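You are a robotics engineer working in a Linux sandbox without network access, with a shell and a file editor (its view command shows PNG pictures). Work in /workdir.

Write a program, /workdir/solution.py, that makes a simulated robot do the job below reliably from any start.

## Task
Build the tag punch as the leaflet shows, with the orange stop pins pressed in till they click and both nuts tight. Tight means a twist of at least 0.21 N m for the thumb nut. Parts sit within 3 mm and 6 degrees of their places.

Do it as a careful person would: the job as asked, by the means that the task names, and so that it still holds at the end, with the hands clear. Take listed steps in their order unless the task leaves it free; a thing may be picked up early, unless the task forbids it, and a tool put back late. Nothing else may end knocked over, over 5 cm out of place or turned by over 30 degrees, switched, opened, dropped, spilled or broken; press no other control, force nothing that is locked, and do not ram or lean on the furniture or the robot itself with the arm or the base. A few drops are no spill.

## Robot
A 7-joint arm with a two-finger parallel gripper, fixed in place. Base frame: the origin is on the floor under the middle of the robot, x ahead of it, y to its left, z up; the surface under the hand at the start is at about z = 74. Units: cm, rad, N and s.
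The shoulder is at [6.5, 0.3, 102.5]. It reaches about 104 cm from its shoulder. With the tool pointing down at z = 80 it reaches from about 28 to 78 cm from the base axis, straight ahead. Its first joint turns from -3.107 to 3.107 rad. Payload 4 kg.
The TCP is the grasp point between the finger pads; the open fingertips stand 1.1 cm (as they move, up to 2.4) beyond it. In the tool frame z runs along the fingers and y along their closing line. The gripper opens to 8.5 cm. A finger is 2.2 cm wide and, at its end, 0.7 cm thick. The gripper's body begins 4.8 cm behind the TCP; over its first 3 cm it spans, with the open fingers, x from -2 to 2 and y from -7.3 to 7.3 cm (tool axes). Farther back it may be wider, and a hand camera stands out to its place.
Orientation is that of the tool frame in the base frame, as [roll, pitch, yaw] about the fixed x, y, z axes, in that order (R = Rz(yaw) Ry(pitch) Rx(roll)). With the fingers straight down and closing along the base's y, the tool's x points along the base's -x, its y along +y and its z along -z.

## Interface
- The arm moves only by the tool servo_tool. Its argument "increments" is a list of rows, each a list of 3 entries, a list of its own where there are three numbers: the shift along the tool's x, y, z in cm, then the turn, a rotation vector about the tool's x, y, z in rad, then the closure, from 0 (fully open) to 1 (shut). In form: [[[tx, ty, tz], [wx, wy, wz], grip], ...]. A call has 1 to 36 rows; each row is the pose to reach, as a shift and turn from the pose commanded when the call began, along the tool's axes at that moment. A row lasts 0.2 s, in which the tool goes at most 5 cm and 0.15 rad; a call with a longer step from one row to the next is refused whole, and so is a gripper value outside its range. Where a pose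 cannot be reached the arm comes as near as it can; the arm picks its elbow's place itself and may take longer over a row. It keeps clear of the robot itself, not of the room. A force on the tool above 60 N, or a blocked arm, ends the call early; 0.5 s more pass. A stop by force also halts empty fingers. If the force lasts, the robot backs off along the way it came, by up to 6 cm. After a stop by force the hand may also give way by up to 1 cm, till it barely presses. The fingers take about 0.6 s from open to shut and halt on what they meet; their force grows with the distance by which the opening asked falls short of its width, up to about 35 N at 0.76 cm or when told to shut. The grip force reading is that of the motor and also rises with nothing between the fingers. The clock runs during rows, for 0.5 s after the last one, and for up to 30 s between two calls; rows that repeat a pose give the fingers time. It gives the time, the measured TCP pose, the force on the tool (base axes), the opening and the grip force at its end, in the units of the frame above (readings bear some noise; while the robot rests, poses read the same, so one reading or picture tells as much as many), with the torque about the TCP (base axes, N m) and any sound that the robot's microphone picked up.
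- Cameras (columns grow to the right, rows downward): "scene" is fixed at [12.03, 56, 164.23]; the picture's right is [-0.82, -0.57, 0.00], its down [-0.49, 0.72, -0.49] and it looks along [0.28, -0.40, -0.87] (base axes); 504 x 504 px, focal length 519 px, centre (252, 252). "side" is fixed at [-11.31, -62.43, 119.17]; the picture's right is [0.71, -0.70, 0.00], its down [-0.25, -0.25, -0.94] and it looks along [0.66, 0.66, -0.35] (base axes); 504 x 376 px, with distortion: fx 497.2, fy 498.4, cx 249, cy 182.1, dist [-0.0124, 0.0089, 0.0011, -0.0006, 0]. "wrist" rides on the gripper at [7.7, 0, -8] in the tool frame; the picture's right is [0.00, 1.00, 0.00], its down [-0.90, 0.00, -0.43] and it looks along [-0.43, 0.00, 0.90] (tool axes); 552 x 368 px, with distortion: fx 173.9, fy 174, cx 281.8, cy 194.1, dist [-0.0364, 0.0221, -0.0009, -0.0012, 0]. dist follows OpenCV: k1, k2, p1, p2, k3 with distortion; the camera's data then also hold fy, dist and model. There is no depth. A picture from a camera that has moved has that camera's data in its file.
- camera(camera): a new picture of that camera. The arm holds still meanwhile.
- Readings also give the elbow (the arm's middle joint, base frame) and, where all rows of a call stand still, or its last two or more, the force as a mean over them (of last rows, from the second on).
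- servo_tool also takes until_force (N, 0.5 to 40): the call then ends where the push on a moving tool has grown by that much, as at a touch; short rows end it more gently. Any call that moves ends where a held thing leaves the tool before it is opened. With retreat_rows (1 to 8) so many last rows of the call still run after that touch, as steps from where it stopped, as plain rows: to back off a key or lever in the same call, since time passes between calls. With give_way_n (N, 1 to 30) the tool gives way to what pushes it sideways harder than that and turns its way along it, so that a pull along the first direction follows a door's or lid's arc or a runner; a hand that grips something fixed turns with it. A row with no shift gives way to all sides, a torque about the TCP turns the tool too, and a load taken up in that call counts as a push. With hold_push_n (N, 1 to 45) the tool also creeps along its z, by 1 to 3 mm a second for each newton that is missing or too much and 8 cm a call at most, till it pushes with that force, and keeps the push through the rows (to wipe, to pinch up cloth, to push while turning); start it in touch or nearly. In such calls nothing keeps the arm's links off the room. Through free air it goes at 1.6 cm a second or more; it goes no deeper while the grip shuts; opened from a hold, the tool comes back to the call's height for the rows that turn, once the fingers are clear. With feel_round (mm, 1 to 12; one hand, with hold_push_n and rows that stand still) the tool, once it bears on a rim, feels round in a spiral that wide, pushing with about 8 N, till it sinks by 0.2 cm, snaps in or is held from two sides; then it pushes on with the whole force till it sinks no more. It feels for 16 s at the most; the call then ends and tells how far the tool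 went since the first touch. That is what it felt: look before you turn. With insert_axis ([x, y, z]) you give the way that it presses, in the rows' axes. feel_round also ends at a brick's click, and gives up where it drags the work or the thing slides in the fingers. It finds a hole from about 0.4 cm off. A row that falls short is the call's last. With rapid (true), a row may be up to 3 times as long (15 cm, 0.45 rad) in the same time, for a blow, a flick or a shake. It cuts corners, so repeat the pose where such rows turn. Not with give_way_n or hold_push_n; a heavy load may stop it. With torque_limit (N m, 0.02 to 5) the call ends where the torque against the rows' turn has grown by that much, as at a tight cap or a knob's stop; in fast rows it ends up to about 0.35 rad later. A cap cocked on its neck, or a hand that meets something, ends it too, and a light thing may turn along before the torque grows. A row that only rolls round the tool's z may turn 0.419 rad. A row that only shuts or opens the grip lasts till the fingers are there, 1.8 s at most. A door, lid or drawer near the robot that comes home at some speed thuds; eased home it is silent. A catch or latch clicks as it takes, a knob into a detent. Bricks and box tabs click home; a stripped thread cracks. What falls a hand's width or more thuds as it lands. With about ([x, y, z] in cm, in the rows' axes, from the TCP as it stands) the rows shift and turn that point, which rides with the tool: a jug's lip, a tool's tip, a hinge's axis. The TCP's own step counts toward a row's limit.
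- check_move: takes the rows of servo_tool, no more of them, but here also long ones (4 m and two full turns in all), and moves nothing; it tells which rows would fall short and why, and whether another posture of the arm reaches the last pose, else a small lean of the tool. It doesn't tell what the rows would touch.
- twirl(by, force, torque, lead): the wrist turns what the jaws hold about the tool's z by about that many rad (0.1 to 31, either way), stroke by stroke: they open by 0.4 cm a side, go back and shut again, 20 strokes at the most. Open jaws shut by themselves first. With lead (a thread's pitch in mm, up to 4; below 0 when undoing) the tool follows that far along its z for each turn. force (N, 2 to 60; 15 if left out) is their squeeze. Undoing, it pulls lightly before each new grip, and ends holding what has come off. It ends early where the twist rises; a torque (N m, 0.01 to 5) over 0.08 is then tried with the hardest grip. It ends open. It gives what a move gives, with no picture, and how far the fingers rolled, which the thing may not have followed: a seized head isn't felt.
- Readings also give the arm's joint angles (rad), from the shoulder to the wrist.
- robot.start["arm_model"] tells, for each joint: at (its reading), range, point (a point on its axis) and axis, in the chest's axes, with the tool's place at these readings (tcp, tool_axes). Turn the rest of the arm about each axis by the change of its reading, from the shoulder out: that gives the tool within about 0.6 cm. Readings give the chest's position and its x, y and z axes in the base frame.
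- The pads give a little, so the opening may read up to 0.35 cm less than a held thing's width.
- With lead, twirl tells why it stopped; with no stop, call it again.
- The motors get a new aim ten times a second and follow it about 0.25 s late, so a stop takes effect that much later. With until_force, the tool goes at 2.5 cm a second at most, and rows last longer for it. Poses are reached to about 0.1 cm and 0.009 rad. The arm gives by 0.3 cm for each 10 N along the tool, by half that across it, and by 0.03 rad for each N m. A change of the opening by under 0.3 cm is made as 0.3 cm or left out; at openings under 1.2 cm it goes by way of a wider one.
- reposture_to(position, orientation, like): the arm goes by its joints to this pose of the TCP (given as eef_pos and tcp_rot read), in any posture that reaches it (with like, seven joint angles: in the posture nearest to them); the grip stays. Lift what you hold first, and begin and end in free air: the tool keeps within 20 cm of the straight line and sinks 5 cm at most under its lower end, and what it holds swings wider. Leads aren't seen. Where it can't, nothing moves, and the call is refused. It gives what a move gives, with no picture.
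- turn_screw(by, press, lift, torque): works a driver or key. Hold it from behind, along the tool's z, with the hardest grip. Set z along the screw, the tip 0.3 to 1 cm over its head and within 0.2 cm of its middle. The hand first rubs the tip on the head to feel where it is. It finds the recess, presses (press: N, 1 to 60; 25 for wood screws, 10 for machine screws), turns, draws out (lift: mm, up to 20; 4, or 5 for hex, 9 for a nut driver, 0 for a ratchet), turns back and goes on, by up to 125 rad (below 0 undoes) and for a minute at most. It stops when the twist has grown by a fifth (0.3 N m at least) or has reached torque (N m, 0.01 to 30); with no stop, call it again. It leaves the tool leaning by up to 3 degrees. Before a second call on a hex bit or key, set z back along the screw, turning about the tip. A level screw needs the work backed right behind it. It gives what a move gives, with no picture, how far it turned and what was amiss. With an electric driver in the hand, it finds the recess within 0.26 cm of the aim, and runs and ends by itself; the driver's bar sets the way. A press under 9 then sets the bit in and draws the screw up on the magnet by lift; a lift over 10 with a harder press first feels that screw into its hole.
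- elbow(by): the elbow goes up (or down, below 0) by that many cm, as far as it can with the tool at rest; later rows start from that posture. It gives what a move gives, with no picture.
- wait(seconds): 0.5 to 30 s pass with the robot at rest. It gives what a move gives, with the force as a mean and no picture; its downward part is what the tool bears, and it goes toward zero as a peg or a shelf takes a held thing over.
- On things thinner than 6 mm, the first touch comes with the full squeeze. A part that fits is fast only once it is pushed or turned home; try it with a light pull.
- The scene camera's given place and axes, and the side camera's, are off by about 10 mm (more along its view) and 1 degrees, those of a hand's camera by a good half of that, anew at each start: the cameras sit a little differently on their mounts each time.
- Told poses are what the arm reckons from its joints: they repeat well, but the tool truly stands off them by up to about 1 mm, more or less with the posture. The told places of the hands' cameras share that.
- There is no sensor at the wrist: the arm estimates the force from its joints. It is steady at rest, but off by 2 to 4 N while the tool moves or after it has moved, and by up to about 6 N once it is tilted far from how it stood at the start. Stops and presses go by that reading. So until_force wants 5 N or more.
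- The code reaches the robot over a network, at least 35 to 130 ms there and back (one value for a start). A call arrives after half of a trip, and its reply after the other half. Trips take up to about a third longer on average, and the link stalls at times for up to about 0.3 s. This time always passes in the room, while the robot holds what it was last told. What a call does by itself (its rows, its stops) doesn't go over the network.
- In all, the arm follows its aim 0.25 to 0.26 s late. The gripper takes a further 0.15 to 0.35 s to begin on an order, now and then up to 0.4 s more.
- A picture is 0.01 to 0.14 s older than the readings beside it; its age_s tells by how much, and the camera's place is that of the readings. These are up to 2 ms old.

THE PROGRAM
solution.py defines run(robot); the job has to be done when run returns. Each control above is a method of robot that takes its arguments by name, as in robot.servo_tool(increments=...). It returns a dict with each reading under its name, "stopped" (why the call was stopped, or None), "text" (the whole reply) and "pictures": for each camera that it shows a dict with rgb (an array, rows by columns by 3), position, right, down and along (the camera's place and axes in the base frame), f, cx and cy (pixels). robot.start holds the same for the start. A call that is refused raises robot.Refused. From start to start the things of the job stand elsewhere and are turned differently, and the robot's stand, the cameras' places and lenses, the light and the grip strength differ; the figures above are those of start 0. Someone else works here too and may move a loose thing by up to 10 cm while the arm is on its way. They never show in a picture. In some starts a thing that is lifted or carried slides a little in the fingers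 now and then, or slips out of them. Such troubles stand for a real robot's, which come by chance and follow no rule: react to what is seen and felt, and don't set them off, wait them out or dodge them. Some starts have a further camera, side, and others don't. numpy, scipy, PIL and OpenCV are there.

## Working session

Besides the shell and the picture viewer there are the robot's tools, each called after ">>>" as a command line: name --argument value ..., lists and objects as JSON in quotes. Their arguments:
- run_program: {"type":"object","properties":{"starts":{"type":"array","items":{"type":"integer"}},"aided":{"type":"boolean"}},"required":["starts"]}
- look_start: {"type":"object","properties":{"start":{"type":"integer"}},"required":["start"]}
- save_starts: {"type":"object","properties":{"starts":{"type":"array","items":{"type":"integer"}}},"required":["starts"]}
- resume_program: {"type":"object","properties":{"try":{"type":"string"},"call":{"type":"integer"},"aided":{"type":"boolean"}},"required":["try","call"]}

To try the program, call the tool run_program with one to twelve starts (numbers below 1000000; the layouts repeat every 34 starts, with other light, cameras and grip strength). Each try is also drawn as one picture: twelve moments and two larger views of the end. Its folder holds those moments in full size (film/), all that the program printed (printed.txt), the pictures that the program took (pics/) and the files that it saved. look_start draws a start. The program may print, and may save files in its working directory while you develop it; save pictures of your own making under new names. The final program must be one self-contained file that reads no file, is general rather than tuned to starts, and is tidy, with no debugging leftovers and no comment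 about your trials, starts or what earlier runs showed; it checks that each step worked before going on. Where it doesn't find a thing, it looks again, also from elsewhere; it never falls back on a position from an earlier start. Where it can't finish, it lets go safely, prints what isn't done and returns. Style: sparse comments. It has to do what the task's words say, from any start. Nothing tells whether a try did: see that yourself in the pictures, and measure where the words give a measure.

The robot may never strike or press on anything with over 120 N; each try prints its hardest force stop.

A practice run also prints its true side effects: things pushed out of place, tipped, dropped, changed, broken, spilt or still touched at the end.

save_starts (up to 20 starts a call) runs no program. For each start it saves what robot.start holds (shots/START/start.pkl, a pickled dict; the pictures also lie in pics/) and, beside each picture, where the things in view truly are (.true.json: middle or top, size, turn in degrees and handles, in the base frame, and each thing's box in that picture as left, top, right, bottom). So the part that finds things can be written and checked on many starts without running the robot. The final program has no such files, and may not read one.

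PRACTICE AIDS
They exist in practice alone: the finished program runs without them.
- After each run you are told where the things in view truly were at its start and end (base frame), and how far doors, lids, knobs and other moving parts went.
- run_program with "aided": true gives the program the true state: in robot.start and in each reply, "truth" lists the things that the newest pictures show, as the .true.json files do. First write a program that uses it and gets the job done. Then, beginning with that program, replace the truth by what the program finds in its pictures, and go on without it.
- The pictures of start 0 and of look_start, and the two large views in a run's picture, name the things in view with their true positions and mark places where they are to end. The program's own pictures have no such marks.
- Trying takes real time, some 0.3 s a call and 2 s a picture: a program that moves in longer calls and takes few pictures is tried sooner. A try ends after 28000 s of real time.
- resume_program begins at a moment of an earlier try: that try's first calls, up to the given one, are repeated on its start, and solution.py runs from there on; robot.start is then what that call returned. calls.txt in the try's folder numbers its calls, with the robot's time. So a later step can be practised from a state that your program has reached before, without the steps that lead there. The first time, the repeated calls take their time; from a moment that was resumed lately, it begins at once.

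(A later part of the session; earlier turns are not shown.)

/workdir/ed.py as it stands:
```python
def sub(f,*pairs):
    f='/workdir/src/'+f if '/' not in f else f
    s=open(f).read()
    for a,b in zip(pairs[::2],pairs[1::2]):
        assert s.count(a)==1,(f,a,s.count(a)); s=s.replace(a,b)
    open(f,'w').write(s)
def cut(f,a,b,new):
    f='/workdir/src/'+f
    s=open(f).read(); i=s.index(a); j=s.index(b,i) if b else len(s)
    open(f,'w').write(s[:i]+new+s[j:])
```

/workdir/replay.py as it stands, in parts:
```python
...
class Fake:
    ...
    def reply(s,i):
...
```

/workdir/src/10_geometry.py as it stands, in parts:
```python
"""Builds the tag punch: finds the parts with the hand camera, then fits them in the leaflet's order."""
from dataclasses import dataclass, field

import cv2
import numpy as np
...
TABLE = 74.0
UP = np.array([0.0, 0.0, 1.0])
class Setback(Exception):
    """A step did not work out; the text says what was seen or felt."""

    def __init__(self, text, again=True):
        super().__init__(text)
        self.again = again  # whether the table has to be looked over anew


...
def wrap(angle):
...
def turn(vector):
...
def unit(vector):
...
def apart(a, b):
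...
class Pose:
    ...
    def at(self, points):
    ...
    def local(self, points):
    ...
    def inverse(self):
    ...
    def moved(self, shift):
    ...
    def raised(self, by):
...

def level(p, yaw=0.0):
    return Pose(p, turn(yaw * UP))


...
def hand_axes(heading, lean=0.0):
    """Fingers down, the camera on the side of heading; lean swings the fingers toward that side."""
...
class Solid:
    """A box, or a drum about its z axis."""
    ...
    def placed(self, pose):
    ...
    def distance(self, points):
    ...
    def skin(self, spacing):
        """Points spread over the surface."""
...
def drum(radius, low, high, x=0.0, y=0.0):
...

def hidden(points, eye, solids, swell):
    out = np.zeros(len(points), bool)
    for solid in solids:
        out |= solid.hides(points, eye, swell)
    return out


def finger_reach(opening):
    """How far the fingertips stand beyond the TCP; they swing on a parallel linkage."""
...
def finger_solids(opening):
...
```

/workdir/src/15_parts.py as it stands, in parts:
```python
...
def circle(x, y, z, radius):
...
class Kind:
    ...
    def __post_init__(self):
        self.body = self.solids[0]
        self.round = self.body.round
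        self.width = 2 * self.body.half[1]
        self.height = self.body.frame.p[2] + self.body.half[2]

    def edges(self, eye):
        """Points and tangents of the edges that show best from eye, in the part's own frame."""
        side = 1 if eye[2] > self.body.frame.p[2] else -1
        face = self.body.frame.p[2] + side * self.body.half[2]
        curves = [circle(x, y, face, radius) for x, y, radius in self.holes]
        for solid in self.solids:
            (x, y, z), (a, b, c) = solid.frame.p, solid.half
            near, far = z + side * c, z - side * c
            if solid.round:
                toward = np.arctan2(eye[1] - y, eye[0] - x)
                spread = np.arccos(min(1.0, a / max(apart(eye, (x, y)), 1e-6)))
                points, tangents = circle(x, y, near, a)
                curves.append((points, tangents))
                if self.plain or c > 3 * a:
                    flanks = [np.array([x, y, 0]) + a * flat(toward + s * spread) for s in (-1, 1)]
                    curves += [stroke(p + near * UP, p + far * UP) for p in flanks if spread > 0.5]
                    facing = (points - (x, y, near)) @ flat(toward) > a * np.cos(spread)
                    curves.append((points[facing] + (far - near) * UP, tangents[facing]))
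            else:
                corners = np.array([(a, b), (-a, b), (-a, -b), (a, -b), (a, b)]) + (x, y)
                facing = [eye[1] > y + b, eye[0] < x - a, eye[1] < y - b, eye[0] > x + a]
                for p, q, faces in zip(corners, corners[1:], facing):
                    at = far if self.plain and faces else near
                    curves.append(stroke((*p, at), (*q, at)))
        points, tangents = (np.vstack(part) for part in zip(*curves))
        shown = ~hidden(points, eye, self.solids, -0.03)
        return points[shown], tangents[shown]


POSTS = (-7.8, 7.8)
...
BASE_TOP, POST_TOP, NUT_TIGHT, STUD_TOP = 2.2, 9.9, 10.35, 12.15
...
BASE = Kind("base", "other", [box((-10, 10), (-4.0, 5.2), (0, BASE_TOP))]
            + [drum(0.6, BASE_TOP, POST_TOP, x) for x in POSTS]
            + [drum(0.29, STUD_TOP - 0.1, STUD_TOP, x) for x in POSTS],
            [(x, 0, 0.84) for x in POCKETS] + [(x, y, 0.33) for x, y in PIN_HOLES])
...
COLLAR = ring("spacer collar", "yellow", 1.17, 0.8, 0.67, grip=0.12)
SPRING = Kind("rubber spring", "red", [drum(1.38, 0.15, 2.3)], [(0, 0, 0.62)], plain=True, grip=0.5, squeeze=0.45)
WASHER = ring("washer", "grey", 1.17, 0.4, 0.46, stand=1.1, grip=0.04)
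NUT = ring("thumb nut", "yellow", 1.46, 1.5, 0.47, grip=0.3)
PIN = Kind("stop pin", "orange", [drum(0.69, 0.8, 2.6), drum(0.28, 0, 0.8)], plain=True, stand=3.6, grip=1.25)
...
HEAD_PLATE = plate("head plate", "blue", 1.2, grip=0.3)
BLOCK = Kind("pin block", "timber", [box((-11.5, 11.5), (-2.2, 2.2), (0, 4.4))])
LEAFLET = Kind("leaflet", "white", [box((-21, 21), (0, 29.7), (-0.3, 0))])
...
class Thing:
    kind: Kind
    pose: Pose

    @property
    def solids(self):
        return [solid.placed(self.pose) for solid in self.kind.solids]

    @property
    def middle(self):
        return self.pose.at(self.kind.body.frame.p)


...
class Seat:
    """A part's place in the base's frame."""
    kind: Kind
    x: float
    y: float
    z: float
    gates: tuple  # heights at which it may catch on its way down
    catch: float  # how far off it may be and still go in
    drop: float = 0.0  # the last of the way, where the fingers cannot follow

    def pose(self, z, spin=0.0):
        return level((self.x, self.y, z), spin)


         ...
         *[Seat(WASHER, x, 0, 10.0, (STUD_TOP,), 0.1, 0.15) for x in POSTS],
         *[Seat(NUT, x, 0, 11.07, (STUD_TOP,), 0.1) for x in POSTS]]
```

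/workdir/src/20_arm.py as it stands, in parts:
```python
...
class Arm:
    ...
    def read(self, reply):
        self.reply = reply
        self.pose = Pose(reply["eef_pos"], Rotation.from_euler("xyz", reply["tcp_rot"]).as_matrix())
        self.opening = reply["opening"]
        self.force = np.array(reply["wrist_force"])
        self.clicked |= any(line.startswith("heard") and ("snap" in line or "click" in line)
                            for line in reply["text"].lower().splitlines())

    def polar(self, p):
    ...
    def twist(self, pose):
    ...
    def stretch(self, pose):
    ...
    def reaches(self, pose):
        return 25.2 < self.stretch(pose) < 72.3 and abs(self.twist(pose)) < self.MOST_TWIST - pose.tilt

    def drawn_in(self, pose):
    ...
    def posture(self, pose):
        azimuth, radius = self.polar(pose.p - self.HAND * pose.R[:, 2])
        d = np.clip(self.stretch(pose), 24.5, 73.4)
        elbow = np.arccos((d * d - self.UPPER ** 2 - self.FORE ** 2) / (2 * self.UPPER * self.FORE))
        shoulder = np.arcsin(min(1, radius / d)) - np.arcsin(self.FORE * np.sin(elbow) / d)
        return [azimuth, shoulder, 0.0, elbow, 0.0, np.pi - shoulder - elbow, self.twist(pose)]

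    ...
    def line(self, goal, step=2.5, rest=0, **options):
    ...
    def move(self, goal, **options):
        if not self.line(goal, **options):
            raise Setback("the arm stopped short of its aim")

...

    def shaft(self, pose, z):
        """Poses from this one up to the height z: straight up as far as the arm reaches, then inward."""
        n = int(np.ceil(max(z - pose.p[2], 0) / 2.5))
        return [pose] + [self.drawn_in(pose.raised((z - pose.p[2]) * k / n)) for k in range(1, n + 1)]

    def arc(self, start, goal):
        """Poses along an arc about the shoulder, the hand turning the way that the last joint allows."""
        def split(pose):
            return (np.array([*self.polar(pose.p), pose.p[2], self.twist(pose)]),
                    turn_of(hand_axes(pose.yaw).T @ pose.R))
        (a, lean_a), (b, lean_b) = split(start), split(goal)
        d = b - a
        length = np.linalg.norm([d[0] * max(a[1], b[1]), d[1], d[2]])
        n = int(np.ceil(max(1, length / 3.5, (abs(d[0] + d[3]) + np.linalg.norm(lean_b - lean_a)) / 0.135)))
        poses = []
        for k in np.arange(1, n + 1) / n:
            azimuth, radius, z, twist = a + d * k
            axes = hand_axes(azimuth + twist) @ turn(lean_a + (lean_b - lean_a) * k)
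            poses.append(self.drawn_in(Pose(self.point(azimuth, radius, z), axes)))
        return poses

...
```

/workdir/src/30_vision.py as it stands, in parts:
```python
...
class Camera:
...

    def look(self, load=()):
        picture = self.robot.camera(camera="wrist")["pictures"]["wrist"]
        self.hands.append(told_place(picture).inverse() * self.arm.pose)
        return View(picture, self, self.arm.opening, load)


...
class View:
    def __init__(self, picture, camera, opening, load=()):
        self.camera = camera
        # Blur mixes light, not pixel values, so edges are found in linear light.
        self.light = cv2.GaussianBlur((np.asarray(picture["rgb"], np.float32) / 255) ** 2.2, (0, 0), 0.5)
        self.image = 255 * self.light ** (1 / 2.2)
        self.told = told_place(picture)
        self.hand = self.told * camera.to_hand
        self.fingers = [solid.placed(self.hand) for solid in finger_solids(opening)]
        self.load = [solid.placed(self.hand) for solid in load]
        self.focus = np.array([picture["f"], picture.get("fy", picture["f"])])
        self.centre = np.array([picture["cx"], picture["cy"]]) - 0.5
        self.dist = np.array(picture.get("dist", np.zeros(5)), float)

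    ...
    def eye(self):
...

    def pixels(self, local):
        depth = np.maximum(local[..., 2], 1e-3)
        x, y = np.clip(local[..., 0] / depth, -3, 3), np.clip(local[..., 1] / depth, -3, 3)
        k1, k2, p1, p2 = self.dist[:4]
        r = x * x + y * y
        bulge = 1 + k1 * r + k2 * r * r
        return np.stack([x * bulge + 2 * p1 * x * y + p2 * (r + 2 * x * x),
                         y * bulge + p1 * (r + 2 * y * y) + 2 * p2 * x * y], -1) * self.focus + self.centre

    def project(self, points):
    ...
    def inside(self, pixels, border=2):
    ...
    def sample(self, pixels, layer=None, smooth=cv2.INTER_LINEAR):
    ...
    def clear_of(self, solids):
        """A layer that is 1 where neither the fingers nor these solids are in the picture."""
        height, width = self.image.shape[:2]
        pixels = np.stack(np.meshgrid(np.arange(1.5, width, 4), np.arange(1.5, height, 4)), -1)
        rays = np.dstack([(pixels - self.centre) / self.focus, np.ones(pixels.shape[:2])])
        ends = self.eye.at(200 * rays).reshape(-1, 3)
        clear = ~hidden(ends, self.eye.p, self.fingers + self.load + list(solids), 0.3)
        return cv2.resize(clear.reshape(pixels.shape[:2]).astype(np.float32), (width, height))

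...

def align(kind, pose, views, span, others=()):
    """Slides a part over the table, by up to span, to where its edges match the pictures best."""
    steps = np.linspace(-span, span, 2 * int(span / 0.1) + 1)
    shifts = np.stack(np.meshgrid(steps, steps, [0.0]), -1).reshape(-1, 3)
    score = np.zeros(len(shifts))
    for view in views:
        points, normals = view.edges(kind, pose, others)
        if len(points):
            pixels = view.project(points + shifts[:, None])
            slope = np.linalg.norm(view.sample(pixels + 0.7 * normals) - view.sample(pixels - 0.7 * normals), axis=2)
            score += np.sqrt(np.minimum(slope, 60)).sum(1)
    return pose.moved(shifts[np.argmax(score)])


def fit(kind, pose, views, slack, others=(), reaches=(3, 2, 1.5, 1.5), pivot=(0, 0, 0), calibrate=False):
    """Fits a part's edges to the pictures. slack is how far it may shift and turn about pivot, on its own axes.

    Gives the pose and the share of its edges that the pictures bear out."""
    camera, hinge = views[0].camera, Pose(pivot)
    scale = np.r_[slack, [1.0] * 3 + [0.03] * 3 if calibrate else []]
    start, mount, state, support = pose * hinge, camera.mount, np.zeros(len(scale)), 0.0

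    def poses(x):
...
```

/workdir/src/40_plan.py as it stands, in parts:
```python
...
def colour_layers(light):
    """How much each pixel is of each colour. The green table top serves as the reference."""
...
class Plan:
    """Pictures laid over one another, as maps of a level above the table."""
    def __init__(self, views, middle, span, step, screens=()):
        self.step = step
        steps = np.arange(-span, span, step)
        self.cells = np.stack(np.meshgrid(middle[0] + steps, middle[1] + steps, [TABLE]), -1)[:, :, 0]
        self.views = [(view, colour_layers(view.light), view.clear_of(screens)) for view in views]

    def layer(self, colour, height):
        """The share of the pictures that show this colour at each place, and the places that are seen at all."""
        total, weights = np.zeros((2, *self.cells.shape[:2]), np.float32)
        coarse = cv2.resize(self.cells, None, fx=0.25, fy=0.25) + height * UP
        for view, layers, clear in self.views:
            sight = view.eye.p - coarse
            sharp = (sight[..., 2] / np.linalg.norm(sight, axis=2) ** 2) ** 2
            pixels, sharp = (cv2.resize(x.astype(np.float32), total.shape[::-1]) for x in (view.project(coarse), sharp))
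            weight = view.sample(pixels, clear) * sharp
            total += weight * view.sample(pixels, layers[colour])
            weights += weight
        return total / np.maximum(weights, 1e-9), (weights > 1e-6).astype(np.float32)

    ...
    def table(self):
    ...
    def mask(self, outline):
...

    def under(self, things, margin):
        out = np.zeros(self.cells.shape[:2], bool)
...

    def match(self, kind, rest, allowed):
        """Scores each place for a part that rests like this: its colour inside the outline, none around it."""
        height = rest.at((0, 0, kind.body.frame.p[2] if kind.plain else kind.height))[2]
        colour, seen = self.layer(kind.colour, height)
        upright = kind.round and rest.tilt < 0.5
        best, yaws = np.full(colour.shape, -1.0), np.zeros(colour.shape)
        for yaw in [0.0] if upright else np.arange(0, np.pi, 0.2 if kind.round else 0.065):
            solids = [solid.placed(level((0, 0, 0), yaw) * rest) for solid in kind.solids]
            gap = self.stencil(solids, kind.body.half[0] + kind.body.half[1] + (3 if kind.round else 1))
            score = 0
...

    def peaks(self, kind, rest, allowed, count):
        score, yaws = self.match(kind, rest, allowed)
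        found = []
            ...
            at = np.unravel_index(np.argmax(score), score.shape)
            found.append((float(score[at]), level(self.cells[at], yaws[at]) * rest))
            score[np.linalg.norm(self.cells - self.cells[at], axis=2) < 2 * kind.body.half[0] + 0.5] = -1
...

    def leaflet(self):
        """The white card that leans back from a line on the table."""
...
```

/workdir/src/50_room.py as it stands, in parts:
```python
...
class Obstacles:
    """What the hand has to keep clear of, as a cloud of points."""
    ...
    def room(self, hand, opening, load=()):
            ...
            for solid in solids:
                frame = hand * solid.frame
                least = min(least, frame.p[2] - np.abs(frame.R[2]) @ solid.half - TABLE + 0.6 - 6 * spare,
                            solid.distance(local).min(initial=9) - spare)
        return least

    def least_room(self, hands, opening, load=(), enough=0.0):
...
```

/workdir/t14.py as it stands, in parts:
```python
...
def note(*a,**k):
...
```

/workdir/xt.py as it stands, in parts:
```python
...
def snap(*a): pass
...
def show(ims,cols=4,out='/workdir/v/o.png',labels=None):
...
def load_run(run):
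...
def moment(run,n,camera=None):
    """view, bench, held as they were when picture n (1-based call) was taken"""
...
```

```bash
cd /workdir; python3 tp.py 021_start3 548 555 | cut -c1-170; python3 tp.py 021_start3 578 586 | cut -c1-170;  cat > t22.py <<'E'
from xt import *
ims=[]
for run,n in (('021_start3',551),('021_start3',584),('021_start7',466),('021_start1',308)):
    f,st=load_run(run); n=min(k for k in st if k>=n); v,b,held=moment(run,n); print(n)
    ims.append(cv2.resize(np.clip(v.image[...,::-1],0,255).astype(np.uint8),None,fx=1.1,fy=1.1))
show(ims,2)
import re
for s in (1,3,5,7,9,11,12,14):
    t=open(f'runs/021_start{s}/log.txt').read()
    h=np.array([[float(x) for x in re.sub(r'[\[\]]',' ',m).split()] for m in re.findall(r'hold\[(.*?\]\])',t)])
    print(s,len(h),'sup min',np.sort(h[:,0])[:3],'mean',h[:,1:].mean(0),'max',np.abs(h[:,1:]).max(0))
E
python3 t22.py
```

```text
548 servo_ 21  t815.8 [64.24, 7.82, 86.24] F [-0.6, 0.3, 1.1] op 5.43 gf 0.1 
549 camera
550 servo_ 5  t817.5 [64.47, 6.86, 79.22] F [-2.9, -2.1, -0.2] op 5.43 gf 0.0 
551 camera
552 servo_ 1  t818.5 [64.53, 6.96, 79.03] F [-2.0, -1.1, 0.5] op 5.43 gf 0.1 
553 servo_ 7 U t820.4 [64.36, 7.8, 77.27] F [0.1, -2.9, 3.1] op 5.49 gf 0.3 
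554 servo_ 1 U t821.2 [64.32, 7.82, 77.27] F [0.6, -2.9, 3.3] op 5.49 gf 0.4 
555 servo_ 5 U t822.7 [64.28, 7.85, 78.66] F [0.8, -1.9, -0.4] op 5.43 gf 0.1 
578 servo_ 1  t871.3 [39.17, -45.1, 108.07] F [0.8, -2.0, 0.8] op 5.43 gf 0.0 
579 servo_ 24  t876.8 [64.34, 7.59, 86.11] F [0.6, -1.1, 1.0] op 5.43 gf 0.0 
580 camera
581 servo_ 5  t878.4 [64.58, 6.84, 79.17] F [-1.0, -1.4, 0.8] op 5.43 gf 0.1 
582 camera
583 servo_ 1  t879.3 [64.48, 6.92, 79.06] F [-1.5, 0.1, 0.0] op 5.43 gf 0.0 
584 servo_ 7 U t881.2 [64.26, 7.85, 77.22] F [-1.9, 0.6, 1.2] op 5.49 gf 0.4 
585 camera
586 servo_ 1  t883.0 [64.24, 7.89, 77.15] F [-4.0, 0.7, 0.4] op 3.99 gf 40.5 
551
585
467
308
1 24 sup min [0.43 0.64 0.69] mean [-0.037  0.035  0.     0.001  0.006  0.   ] max [0.09  0.07  0.    0.013 0.024 0.005]
3 19 sup min [0.06 0.11 0.37] mean [-0.008  0.015  0.    -0.003  0.003  0.   ] max [0.19  0.15  0.01  0.024 0.023 0.003]
5 20 sup min [0.33 0.42 0.63] mean [-0.042  0.009  0.001 -0.003  0.005 -0.   ] max [0.09  0.08  0.01  0.022 0.026 0.005]
7 20 sup min [0.48 0.57 0.73] mean [-0.014 -0.002  0.002 -0.001  0.002  0.   ] max [0.1   0.08  0.01  0.017 0.027 0.004]
9 20 sup min [0.28 0.32 0.63] mean [-0.035 -0.02   0.001  0.002  0.008  0.   ] max [0.1   0.05  0.01  0.021 0.021 0.003]
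11 5 sup min [0.26 0.36 0.37] mean [ 0.018 -0.028  0.    -0.004  0.012  0.   ] max [0.13  0.05  0.    0.008 0.014 0.   ]
12 21 sup min [0.4  0.4  0.46] mean [-0.031  0.019  0.    -0.     0.006  0.   ] max [0.07  0.09  0.01  0.029 0.04  0.006]
14 17 sup min [0.4  0.51 0.73] mean [-0.011  0.027  0.002 -0.002  0.002  0.   ] max [0.06  0.05  0.01  0.021 0.02  0.003]
```

View /workdir/v/o.png

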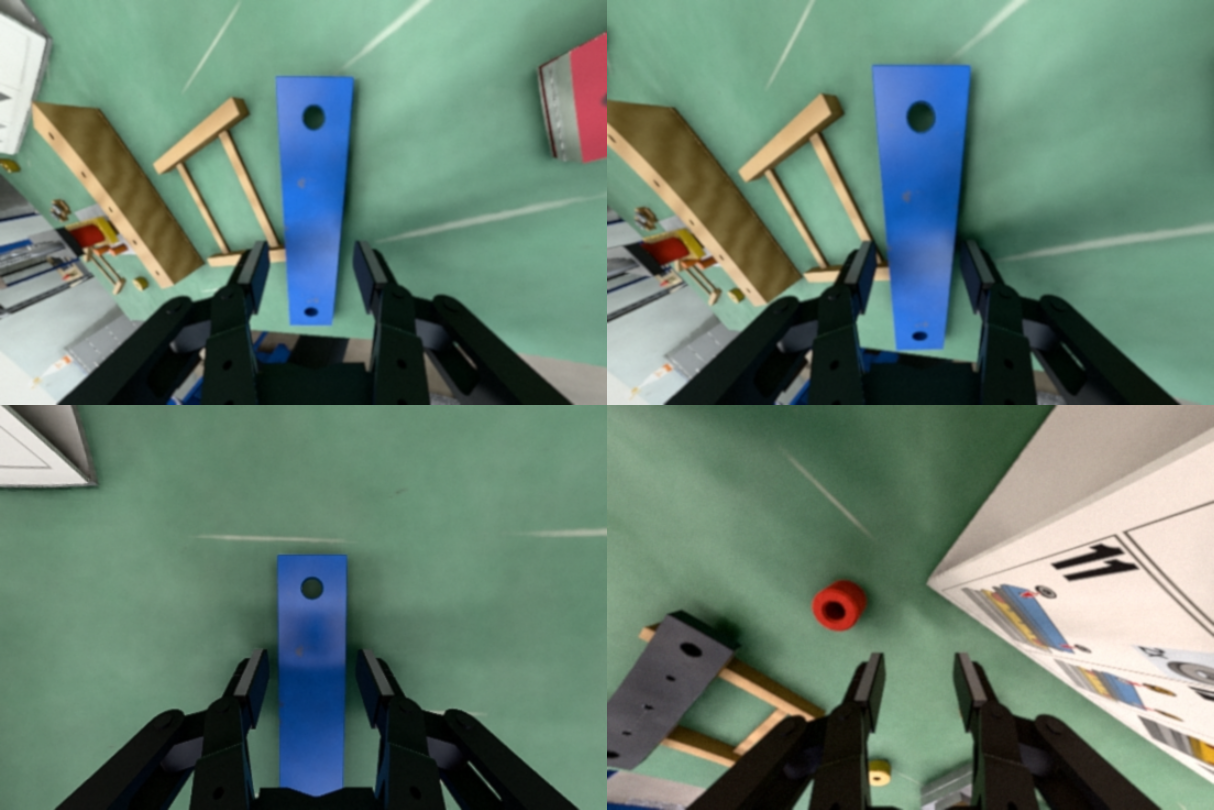

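```bash
cd /workdir; mkdir -p bak; cp -r src bak/src_021; cat > e1.py <<'E'
from ed import *
sub('10_geometry.py',
'from dataclasses import dataclass, field\n','from dataclasses import dataclass\nfrom functools import cached_property\n',
'''    def __init__(self, text, again=True):
        super().__init__(text)
        self.again = again  # whether the table has to be looked over anew
''','''    def __init__(self, text, hand=None):
        super().__init__(text)
        self.hand = hand  # the pose that the hand could not get to, if that was the trouble
''',
'''def level(p, yaw=0.0):''','''def angle_between(a, b):
    return float(np.arccos(np.clip((np.trace(a.R.T @ b.R) - 1) / 2, -1, 1)))


def level(p, yaw=0.0):''',
'''def hidden(points, eye, solids, swell):''','''def lowest(solids, pose):
    """The height of the lowest corner of these solids when their frame is at pose."""
    return min(pose.at(solid.frame.p)[2] - np.abs(pose.R[2] @ solid.frame.R) @ solid.half for solid in solids)


def hidden(points, eye, solids, swell):''')
sub('15_parts.py',
'''        self.height = self.body.frame.p[2] + self.body.half[2]
''','''        self.centre = self.body.frame.p
        self.height = self.centre[2] + self.body.half[2]
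        self.reversible = len(self.solids) == 1
        self.flip = Pose(2 * self.centre, turn([np.pi, 0, 0]))
''',
'''        side = 1 if eye[2] > self.body.frame.p[2] else -1
        face = self.body.frame.p[2] + side * self.body.half[2]
        curves = [circle(x, y, face, radius) for x, y, radius in self.holes]
''','''        side = 1 if eye[2] > self.centre[2] else -1
        face = self.centre[2] + side * self.body.half[2]
        sidelong = abs(unit(eye - self.centre)[2]) < 0.55
        curves = [circle(x, y, face, radius) for x, y, radius in self.holes if not (sidelong and self.round)]
''',
'if self.plain or c > 3 * a:','if self.plain or c > 3 * a or (sidelong and self.round):',
'[drum(0.6, BASE_TOP, POST_TOP, x) for x in POSTS]','[drum(0.6, BASE_TOP, POST_TOP - 0.25, x) for x in POSTS]',
'grip=0.5, squeeze=0.45','grip=0.5, squeeze=0.65',
'''    kind: Kind
    pose: Pose

''','''    kind: Kind
    pose: Pose
    views: tuple = ()  # the close pictures in which it was made out, if it had to be searched for

''',
'''        return self.pose.at(self.kind.body.frame.p)
''','''        return self.pose.at(self.kind.centre)

    @property
    def fallen(self):
        return self.kind.round and self.pose.R[2, 2] < 0.999
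''',
'''    drop: float = 0.0  # the last of the way, where the fingers cannot follow
''','''    drop: float = 0.0  # the last of the way, where the fingers cannot follow
''',
'''         *[Seat(NUT, x, 0, 11.07, (STUD_TOP,), 0.1) for x in POSTS]]''','''         *[Seat(NUT, x, 0, 11.07, (STUD_TOP,), 0.1) for x in POSTS]]''')
sub('20_arm.py',
'''        self.force = np.array(reply["wrist_force"])
''','''        self.force = np.array(reply["wrist_force"])
        self.joints = reply["joint angles"]
''',
'''        return 25.2 < self.stretch(pose) < 72.3 and abs(self.twist(pose)) < self.MOST_TWIST - pose.tilt
''','''        if not (25.2 < self.stretch(pose) < 72.3 and abs(self.twist(pose)) < self.MOST_TWIST - pose.tilt):
            return False
        if pose.tilt < 0.35:
            return True
        azimuth, shoulder, _, elbow = self.posture(pose)[:4]
        fingers = pose.R[:, 2] @ turn(azimuth * UP) @ turn([0, shoulder + elbow, 0])
        return -0.33 < fingers[2] < 0.97 and abs(np.arctan2(fingers[1], fingers[0])) < 1.9
''',
'''        azimuth, radius = self.polar(pose.p - self.HAND * pose.R[:, 2])
''','''        wrist = pose.p - self.HAND * pose.R[:, 2]
        azimuth, radius = self.polar(wrist)
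''',
'shoulder = np.arcsin(min(1, radius / d)) - ','shoulder = np.arctan2(radius, wrist[2] - self.shoulder[2]) - ',
'raise Setback("the arm stopped short of its aim")','raise Setback("the arm stopped short of its aim", goal)',
'''        d = b - a
''','''        a[3] = self.joints[6] + wrap(a[3] - self.joints[6])
        d = b - a
''',
'''    def shaft(self, pose, z):''','''    def press(self, place, most, floor):
        """Pushes down over place till a click, that force or that height. The arm bends aside under load."""
        idle = self.force
        while not self.clicked and self.force[2] - idle[2] < most and self.pose.p[2] > floor:
            x, y, _ = place - self.pose.p + 0.007 * (self.force - idle)
            if not self.line(self.aim.moved((x, y, -0.25)), step=0.1, touching=True) or self.aim.p[2] < floor - 2.6:
                break
            note("<%.2f %.2f %.2f F%s>" % (*(self.pose.p - place), (self.force - idle).round()), end="")  #D

    def relax(self):
        """Takes the load off whatever the hand bears on."""
        self.line(Pose(self.pose.p, self.aim.R), step=0.5, touching=True)

    def shaft(self, pose, z):''')
sub('30_vision.py',
'''    def look(self, load=()):''','''    def look(self):''',
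'return View(picture, self, self.arm.opening, load)','return View(picture, self, self.arm.opening)',
'def __init__(self, picture, camera, opening, load=()):','def __init__(self, picture, camera, opening):',
'''        self.load = [solid.placed(self.hand) for solid in load]
''','',
'self.fingers + self.load + list(solids)','self.fingers + list(solids)',
'''    def pixels(self, local):''','''    @cached_property
    def colours(self):
        return colour_layers(self.light)

    def pixels(self, local):''',
'''def align(kind, pose, views, span, others=()):
    """Slides a part over the table, by up to span, to where its edges match the pictures best."""
    steps = np.linspace(-span, span, 2 * int(span / 0.1) + 1)
    shifts = np.stack(np.meshgrid(steps, steps, [0.0]), -1).reshape(-1, 3)
''','''def align(kind, pose, views, spans, others=()):
    """Shifts a part, by up to these spans, to where its edges match the pictures best."""
    steps = [np.linspace(-span, span, 2 * int(span / 0.1) + 1) for span in spans]
    shifts = np.stack(np.meshgrid(*steps), -1).reshape(-1, 3)
''',
'''def fit(kind, pose, views, slack,''','''def likeness(kind, pose, views, others):
    """The share of the part's body that shows its colour."""
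    points = pose.at(kind.centre + 0.7 * (kind.body.skin(0.8) - kind.centre))
    shades = []
    for view in views:
        pixels = view.project(points)
        shown = view.inside(pixels) & ~hidden(points, view.eye.p, view.fingers + others, -0.02)
        shades += list(view.sample(pixels[None], view.colours[kind.colour])[0, shown])
    return float(np.mean(shades)) if shades else 0.0


def fit(kind, pose, views, slack,''')
sub('40_plan.py',
'self.views = [(view, colour_layers(view.light), view.clear_of(screens)) for view in views]','self.views = [(view, view.clear_of(screens)) for view in views]',
'for view, layers, clear in self.views:','for view, clear in self.views:',
'view.sample(pixels, layers[colour])','view.sample(pixels, view.colours[colour])',
'kind.body.frame.p[2] if kind.plain','kind.centre[2] if kind.plain',
'''    def match(self, kind, rest, allowed):
        """Scores each place for a part that rests like this: its colour inside the outline, none around it."""
        height = rest.at((0, 0, kind.centre[2] if kind.plain else kind.height))[2]
        colour, seen = self.layer(kind.colour, height)
        upright = kind.round and rest.tilt < 0.5
        best, yaws = np.full(colour.shape, -1.0), np.zeros(colour.shape)
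        for yaw in [0.0] if upright else np.arange(0, np.pi, 0.2 if kind.round else 0.065):
            solids = [solid.placed(level((0, 0, 0), yaw) * rest) for solid in kind.solids]
''','''    def match(self, kind, stand, allowed):
        """Scores each place for a part that stands this high: its colour inside the outline, none around it."""
        colour, seen = self.layer(kind.colour, stand + (kind.centre[2] if kind.plain else kind.height))
        best, yaws = np.full(colour.shape, -1.0), np.zeros(colour.shape)
        for yaw in [0.0] if kind.round else np.arange(0, np.pi, 0.065):
            solids = [solid.placed(level((0, 0, 0), yaw)) for solid in kind.solids]
''',
'''    def peaks(self, kind, rest, allowed, count):
        score, yaws = self.match(kind, rest, allowed)''','''    def peaks(self, kind, stand, allowed, count):
        score, yaws = self.match(kind, stand, allowed)''',
'level(self.cells[at], yaws[at]) * rest))','level(self.cells[at] + stand * UP, yaws[at])))',
'''    def leaflet(self):''','''    def patches(self, kind, allowed, count):
        """The middles of patches of a part's colour and size at any height, the clearest first."""
        found = []
        for height in np.arange(0.3, 6, 0.5):
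            stand = height - (kind.centre[2] if kind.plain else kind.height)
            found += [(score, np.array([*pose.p[:2], TABLE + height]))
                      for score, pose in self.peaks(kind, stand, allowed, count)]
        kept = []
        for score, place in sorted(found, key=lambda entry: -entry[0]):
            if score > 0.12 and all(apart(place, other) > 0.6 * kind.width for _, other in kept):
                kept.append((score, place))
        return kept[:count]

    def leaflet(self):''')
E
python3 e1.py
cat > src/45_bench.py <<'E'


# ---------------------------------------------------------------- what stands on the table

FIXED = 1e-3
WIDE = (8, 6, 4, 3, 2, 1.5, 1.5)


def solids_of(things):
    return [solid for thing in things for solid in thing.solids]


def settle(kind, pose, views, others):
    """Fits a part that rests near this pose. A plate may lie aslant."""
    if kind.round:
        return fit(kind, pose, views, [0.3, 0.3, 0.01, FIXED, FIXED, FIXED], others, (2, 1.5, 1.5))
    best = fit(kind, pose, views, [0.5, 0.5, 0.05, FIXED, FIXED, 0.04], others, WIDE[2:])
    if kind is not BLOCK and 0.2 < best[1] < (0.75 if kind.plain else 0.97):
        for roll, pitch in [(roll, pitch) for roll in (0, -0.3, 0.3) for pitch in (0, -0.09, 0.09)]:
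            guess = level((*best[0].p[:2], TABLE + 0.6), best[0].yaw) * Pose(R=turn([roll, pitch, 0]))
            tried = fit(kind, guess, views, [0.5, 0.5, 0.6, 0.2, 0.06, 0.04], others, WIDE[1:])
            if tried[1] > best[1] + 0.02:
                best = tried
            if best[1] > 0.97:
                break
    return best


def attitudes(kind, yaw):
    """The ways in which a part may have come to rest."""
    if not kind.round:
        return [turn(yaw * UP) @ turn([roll, pitch, 0])
                for roll in (0, -0.3, 0.3, -0.6, 0.6) for pitch in (0, -0.1, 0.1, -0.2, 0.2)]
    rings = ((0, 1), (0.45, 6), (1.0, 8), (1.5, 10)) if kind.reversible else ((0, 1), (1.45, 16), (1.9, 8), (np.pi, 1))
    return [turn(2 * np.pi * k / count * UP) @ turn([0, tilt, 0]) for tilt, count in rings for k in range(count)]


def tumble(kind, guesses, views, others):
    """Fits a part freely from each of these guesses; gives the best pose, and how well it is borne out."""
    slack = [0.5, 0.5, 0.5] + ([0.4, 0.4, FIXED] if kind.round else [0.2, 0.08, 0.05])

    def tried(pose, reaches):
        pose, support = fit(kind, pose, views, slack, others, reaches, kind.centre)
        sunk = TABLE - min(solid.placed(pose).skin(0.5)[:, 2].min() for solid in kind.solids)
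        return pose, support * min(1.0, 0.4 + likeness(kind, pose, views, others)) - max(sunk - 0.15, 0)

    first = sorted((tried(pose, (5, 3) if kind.round else WIDE[:4]) for pose in guesses), key=lambda entry: -entry[1])
    pose, support = max((tried(pose, (3, 2, 1.5, 1.5)) for pose, _ in first[:5]), key=lambda entry: entry[1])
    if kind.reversible and pose.R[2, 2] < 0:
        pose = pose * kind.flip
    if kind.round and pose.R[2, 2] > 0.95:
        foot = pose.at(kind.centre) - kind.centre
        flat_on_table = foot[2] < TABLE + 0.2
        upright = fit(kind, Pose((*foot[:2], TABLE if flat_on_table else foot[2])), views,
                      [0.3, 0.3, 0.01 if flat_on_table else 0.2, FIXED, FIXED, FIXED], others)
        if pose.R[2, 2] > 0.996 or (flat_on_table and upright[1] > support - 0.08):
            pose = upright[0]
    return pose, support


class Bench:
    def __init__(self):
        self.base = self.leaflet = self.outline = None
        self.loose, self.fitted, self.clutter, self.bare = [], [], np.zeros((0, 3)), []

    def stack(self, base=None):
        return [Thing(part.kind, (base or self.base.pose) * part.pose) for part in self.fitted]

    def things(self, but=None):
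        return [thing for thing in [self.base, self.leaflet, *self.stack(), *self.loose] if thing is not but]

    def screens(self, near, but=None):
        """The solids that may hide a part at this place."""
        return solids_of(thing for thing in self.things(but) if apart(thing.middle, near) < 22)

    def obstacles(self, but=None):
        return Obstacles(self.things(but), self.clutter)

    def lay_out(self, views):
        """Finds the table top, the leaflet and the base; at first the base also serves to calibrate the camera."""
        plan = Plan(views, (35, 10), 85, 0.5)
        self.outline, leaflet = plan.table(), plan.leaflet()
        plan = Plan(views, (35, 10), 85, 0.5, Thing(LEAFLET, leaflet).solids)
        self.bare = plan.bare_places(self.outline)
        guesses = [level(pose.at(BASE.centre * (1, 1, 0)), pose.yaw + flip) * Pose(BASE.centre * (-1, -1, 0))
                   for _, pose in plan.peaks(BASE, 0, plan.mask(self.outline), 5) for flip in (0, np.pi)]
        if self.base:
            guesses = [self.base.pose] + [pose for pose in guesses if apart(pose.p, self.base.pose.p) < 16
                                          and angle_between(pose, self.base.pose) < np.pi / 2]
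        camera = views[0].camera
        mount, found = camera.mount, []
        for guess in guesses:
            camera.mount = mount
            found.append((*fit(BASE, guess, views, [0.5, 0.5, 0.01, FIXED, FIXED, 0.03], solids_of(self.stack(guess)),
                               WIDE, calibrate=not self.base), camera.mount))
        pose, support, camera.mount = max(found, key=lambda entry: entry[1])
        note("base", [round(entry[1], 2) for entry in found], pose.p, round(pose.yaw, 3))  #D
        if support < (0.5 if self.base else 0.65):
            camera.mount = mount
            raise Setback("the base is not to be seen")
        self.base = Thing(BASE, level((*pose.p[:2], TABLE), pose.yaw))
        self.leaflet = Thing(LEAFLET, fit(LEAFLET, leaflet, views, [1, 0.5, 0.5, 0.02, FIXED, 0.03], (), WIDE[:5])[0])

    def take_stock(self, views, kinds):
        """Finds these loose parts where they stand as laid out, the large ones first, and what else lies about."""
        self.loose = []
        coarse, fine = (Plan(views, self.base.pose.p, 64, step, self.leaflet.solids) for step in (0.4, 0.25))
        for kind in sorted(dict.fromkeys(kinds), key=lambda kind: kind.round):
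            plan, count = fine if kind.round else coarse, kinds.count(kind)
            covered = [thing for thing in [self.base, *self.loose] if (kind, thing.kind) != (PIN, BLOCK)]
            allowed = plan.mask(self.outline) & ~plan.under(covered, 0.3)
            found = []
            for match, pose in plan.peaks(kind, kind.stand, allowed, count + (7 if kind.round else 1)):
                if match > 0.25:
                    pose, support = settle(kind, pose, views, self.screens(pose.p))
                    found.append((support + 0.4 * match, support, pose))
            found.sort(key=lambda entry: -entry[0])
            note("  ", kind.name, *["%.2f" % entry[1] for entry in found[:count + 1]], end=";")  #D
            self.loose += [Thing(kind, pose) for _, support, pose in found[:count] if support > 0.55]
        self.clutter = np.zeros((0, 3))
        for colour, height in (("wood", 1.2), ("red", 2.4), ("blue", 2.4)):
            shown = (coarse.layer(colour, height)[0] > 0.5) & coarse.mask(self.outline) & ~coarse.under(self.things(), 0.4)
            shown = cv2.morphologyEx(shown.astype(np.uint8), cv2.MORPH_OPEN, np.ones((2, 2))) > 0
            self.clutter = np.vstack([self.clutter, coarse.cells[shown] + (height - 0.4) * UP])
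        note("clutter", len(self.clutter))  #D

    def lookalikes(self, kind):
        return solids_of(thing for thing in self.things() if thing.kind.colour in (kind.colour, "white")
                         or (thing.kind is BASE and kind.colour == "grey"))

    def leads(self, kind, views, near):
        """Places where a missing part may lie, the likeliest first."""
        plan = Plan(views, near, 48, 0.25 if kind.round else 0.5, self.lookalikes(kind))
        found = plan.patches(kind, plan.mask(self.outline), 8 if kind.round else 2)
        note("leads", [(round(score, 2), place.round(1)) for score, place in found])  #D
        return [place for score, place in sorted(found, key=lambda entry: apart(entry[1], near) / 60 - entry[0])]

    def make_out(self, kind, views, place):
        """Looks for a part near place, in whatever attitude, and takes it into stock; tells whether it is there."""
        plan = Plan(views, place, 7 if kind.round else 22, 0.15 if kind.round else 0.4, self.lookalikes(kind))
        allowed, others = plan.mask(self.outline), self.screens(place)
        for score, middle in plan.patches(kind, allowed, 3 if kind.round else 1):
            yaw = 0 if kind.round else plan.peaks(kind, middle[2] - TABLE - kind.height, allowed, 1)[0][1].yaw
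            middle = middle - (0 if kind.plain else kind.body.half[2]) * UP
            guesses = [Pose(middle, axes) * Pose(-kind.centre) for axes in attitudes(kind, yaw)]
            pose, support = tumble(kind, guesses, views, others)
            thing = Thing(kind, pose, tuple(views))
            note("   made out %.2f" % score, middle.round(1), "-> %.2f" % support, thing.middle.round(2), pose.R[:, 2].round(2))  #D
            for view in views: snap(view, kind, pose, others)  #D
            if support > 0.6 and all(solid.distance(thing.middle) > 0 for solid in others):
                self.loose.append(thing)
                self.clutter = self.clutter[thing.solids[0].distance(self.clutter) > 1.0]
                return True
        return False

    def refit(self, thing, views):
        """Corrects a loose part's pose by close pictures."""
        kind, others, pose = thing.kind, self.screens(thing.middle, thing), thing.pose
        slack = [0.3, 0.3, 0.005, FIXED, FIXED, FIXED if kind.round else 0.03]
        if thing.fallen:
            slack[2:5] = 0.3, 0.1, 0.1
        elif kind is HEAD_PLATE or (not kind.round and (pose.tilt > 0.02 or thing.views)):
            slack[2:5] = 0.2, 0.1, 0.03
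        if not thing.fallen:
            pose = align(kind, pose, views, (0.5, 0.5, 0), others)
        pose, support = fit(kind, pose, views + list(thing.views if thing.fallen else ()), slack, others, pivot=kind.centre)
        note("[%.2f %s]" % (support, (pose.p - thing.pose.p).round(2)), end=" ")  #D
        snap(views[-1], kind, pose, others)  #D
        if support < 0.45:
            raise Setback(f"the {kind.name} is not where it was seen")
        thing.pose = pose

    def refit_base(self, views, load=(), calibrate=False):
        """Corrects the base's pose. One picture may show little of it, so a large shift has to fit much better."""
        others = [Solid(solid.frame, solid.half + 0.2, solid.round)
                  for solid in self.screens(self.base.middle, self.base) + list(load)]
        loose = [0.2, 0.2, 0.003, 1e-4, 1e-4, 0.02]
        slack = loose if len(views) > 1 else [0.05, 0.05, 0.003, 1e-4, 1e-4, 0.002]
        pose, support = fit(BASE, self.base.pose, views, slack, others, calibrate=calibrate)
        if support < 0.6:
            shifted = fit(BASE, self.base.pose, views, loose, others, WIDE[1:])
            if shifted[1] > max(support + 0.2, 0.7):
                pose, support = shifted
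        note("base[%.2f %s %.3f]" % (support, self.base.pose.local(pose.p)[:2].round(2), wrap(pose.yaw - self.base.pose.yaw)), end=" ")  #D
        if support < 0.45:
            raise Setback("the base is not where it was seen")
        self.base.pose = pose
E
cat > e2.py <<'E'
from ed import *
sub('40_plan.py','''    def under(self, things, margin):''','''    def bare_places(self, outline):
        """Places on the table, each with its distance from the nearest thing or edge."""
        green = cv2.blur(self.layer("green", 0.3)[0], (3, 3))
        free = cv2.distanceTransform(((green > 0.6) & self.mask(outline)).astype(np.uint8), cv2.DIST_L2, 5) * self.step
        return [(place, room) for place, room in zip(self.cells[::8, ::8].reshape(-1, 3), free[::8, ::8].ravel()) if room > 4]

    def under(self, things, margin):''')
sub('50_room.py','''                frame = hand * solid.frame
                least = min(least, frame.p[2] - np.abs(frame.R[2]) @ solid.half - TABLE + 0.6 - 6 * spare,
''','''                least = min(least, lowest([solid], hand) - TABLE + 0.6 - 6 * spare,
''')
E
python3 e2.py
cat > src/55_grips.py <<'E'


# ---------------------------------------------------------------- choosing how to hold a part

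AMPLE, SCANT = 0.55, 0.15
CAMERA = (7.7, 0, -8)


@dataclass
class Grip:
    hold: Pose  # the part, in the hand's frame
    twin: Pose  # a turn that leaves the part looking the same
    opening: float

    def hand(self, pose):
        return pose * self.twin * self.hold.inverse()


def hold_at(kind, lean, tips):
    axes = hand_axes(0, lean)
    return Pose(tips - finger_reach(kind.width) * axes[:, 2], axes).inverse()


def seating_holds(kind):
    """For each lean, the holds that leave the part's foot free, with their costs."""
    for lean in (0, 0.1, -0.1, 0.2, -0.2, 0.3, -0.3, 0.4, 0.5, 0.6, 0.7, 0.8):
        # A leaning hand is shifted so that the lower corners of its fingertips take the part.
        tips = np.array([np.clip(1.8 * lean, -0.5, 0.5), 0, kind.grip + 1.1 * abs(np.sin(lean))])
        shifts = [(0, 0, 0)] if kind.round else [(x, 0, z) for x in (0, 1.5, -1.5, 3, -3, 4.5, -4.5) for z in (0, 0.3)]
        yield [(5 * abs(lean) + 0.4 * abs(x) + 3 * z, hold_at(kind, lean, tips + (x, y, z))) for x, y, z in shifts]


def righting_holds(kind):
    """For each lean, the holds in which the pads cover enough of a round part, with their costs."""
    length = 2 * kind.body.half[2]
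    axis = kind.centre + np.outer(np.linspace(-0.48, 0.48, 13), length * UP)
    for lean in np.arange(-10, 11) * np.pi / 20:
        axes, holds = hand_axes(0, lean), []
        for across in (0, -0.4, 0.4, -0.8, 0.8):
            for deep in (-0.2, 0, 0.15, 0.3, 0.45, 0.7):
                hold = hold_at(kind, lean, kind.centre + axes @ (across, 0, deep))
                x, _, z = hold.at(axis).T
                covered = np.mean((np.abs(x) < 1.05) & (z < finger_reach(kind.width) - 0.03))
                if covered * length > min(0.55, 0.7 * length):
                    holds.append((lean ** 2 + 2.5 * (1 - covered) + 0.5 * abs(across) - deep, hold))
        yield holds


def spins_of(kind):
    return np.arange(0, 2 * np.pi, np.pi / 12 if kind.round else np.pi)


def best_of(options, room_of):
    """The cheapest option with ample room, or else the one with the most."""
    best, most = None, SCANT
    for _, option in sorted(options, key=lambda entry: entry[0]):
        room = room_of(option, most)
        if room >= AMPLE:
            return option
        if room > most + 0.03:
            best, most = option, room
    return best


def above_table(hand, opening):
    return lowest(finger_solids(opening)[1:3] + finger_solids(opening)[5:7], hand) > TABLE + 0.02


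class Planner:
    def __init__(self, arm, bench):
        self.arm, self.bench = arm, bench
        self.shunned = []  # poses that the hand failed to get to

    def awkward(self, hand, target=None, screens=()):
        blind = target is not None and hidden(np.array([target]), hand.at(CAMERA), screens, 0.6)[0]
        failed = sum(apart(hand.p, pose.p) < 6 and angle_between(hand, pose) < 0.25 for pose in self.shunned)
        return 0.12 * self.arm.twist(hand) ** 2 + 1.5 * blind + 2 * failed

    def way_in(self, seat, hold, opening):
        """The turn about the seat's axis that lets the hand bring a part down to it, or None."""
        base, obstacles = self.bench.base.pose, self.bench.obstacles()
        posts = self.bench.base.solids[1:] if seat.gates[0] < POST_TOP else []
        heights = np.arange(seat.z + seat.drop, STUD_TOP + 2, 1.0)
        options = []
        for spin in spins_of(seat.kind):
            hands = [base * seat.pose(z, spin) * hold.inverse() for z in heights]
            if self.arm.reaches(hands[0]) and self.arm.reaches(hands[0].raised(seat.gates[0] + 1 - heights[0])):
                cost = self.awkward(hands[0].raised(2), (base * seat.pose(seat.gates[0])).p, posts)
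                options.append((cost + 0.3 * abs(np.cos(spin)), (spin, hands)))
        best = best_of(options, lambda option, least: obstacles.least_room(option[1], opening, enough=least))
        return best and best[0]

    def way_down(self, kind, hold, near, lying=False):
        """The pose in which a part held like this can be set down on a bare place, or None."""
        arm, rest = self.arm, Pose()
        if lying:
            rest = Pose(kind.width / 2 * UP, turn([0, np.copysign(np.pi / 2, hold.R[0, 2]), 0]))
        if not above_table(Pose(TABLE * UP) * rest * hold.inverse(), kind.width):
            return None
        obstacles, options = self.bench.obstacles(), []
        for place, room in self.bench.bare:
            azimuth, radius = arm.polar(place)
            room = min([room] + [thing.solids[0].distance(place) for thing in self.bench.loose if apart(thing.middle, place) < 22])
            if 36 < radius < 66 and room > (4 if kind.round else 8):
                options.append((0.03 * apart(place, near) + 0.05 * abs(radius - 50) - 0.5 * min(room, 11), place, azimuth))
        poses = [(cost, level(place, azimuth + twist) * rest) for cost, place, azimuth
                 in sorted(options, key=lambda entry: entry[0])[:14] for twist in (0, -0.7, 0.7, -1.4, 1.4)]

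        def room_of(pose, least):
            hands = [(pose * hold.inverse()).raised(by) for by in (0, 4, 12)]
            load = [solid.placed(hold) for solid in kind.solids]
            return obstacles.least_room(hands, kind.width + 1.2, load, least) if all(map(arm.reaches, hands)) else -1

        return best_of([(cost + self.awkward(pose * hold.inverse()), pose) for cost, pose in poses], room_of)

    def grip(self, thing, holds, serves):
        """A grip that takes the part where it lies, with one of these holds that serves what follows; or None."""
        kind, obstacles = thing.kind, self.bench.obstacles(thing)
        screens = self.bench.screens(thing.middle, thing)
        twins = [level((0, 0, 0), spin) for spin in spins_of(kind)]
        if thing.fallen:
            up = thing.pose.R[2]
            twins = [level((0, 0, 0), np.arctan2(up[1], up[0])) * twin for twin in twins]
            twins += [twin * kind.flip for twin in twins if kind.reversible]
        options, serving = [], {}
        for group in filter(None, holds):
            for twin in twins:
                axes = (thing.pose * twin * group[0][1].inverse()).R
                if axes[2, 2] > -0.35 or abs(axes[2, 1]) > (0.3 if kind.round else 0.7):
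                    continue
                for cost, hold in group:
                    hand = Grip(hold, twin, 0).hand(thing.pose)
                    if self.arm.reaches(hand) and self.arm.reaches(hand.raised(4)):
                        cost += self.awkward(hand, thing.middle, screens) + thing.fallen * (hand.tilt ** 2 + 6 * abs(axes[2, 1]))
                        options += [(cost + extra, Grip(hold, twin, kind.width + 2 * gap))
                                    for gap, extra in ((0.7, 0), (0.35, 0.6))]

        def room_of(grip, least):
            hand = grip.hand(thing.pose)
            if serving.get(grip.hold) is False or not (above_table(hand, grip.opening) and above_table(hand, kind.width)):
                return -1
            room = obstacles.least_room(self.arm.shaft(hand, TABLE + 18), grip.opening, enough=least)
            if room > least and grip.hold not in serving:
                serving[grip.hold] = serves(grip.hold) is not None
            return room if serving.get(grip.hold, True) else -1

        return best_of(options, room_of)

    def to_seat(self, thing, seat):
        if thing.fallen:
            return None
        return self.grip(thing, seating_holds(thing.kind), lambda hold: self.way_in(seat, hold, thing.kind.width + 0.8))

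    def to_table(self, thing, lying):
        kind = thing.kind
        holds = righting_holds(kind) if kind.round else seating_holds(kind)
        return self.grip(thing, holds, lambda hold: self.way_down(kind, hold, thing.middle, lying))
E
```

```text
(no output)
```

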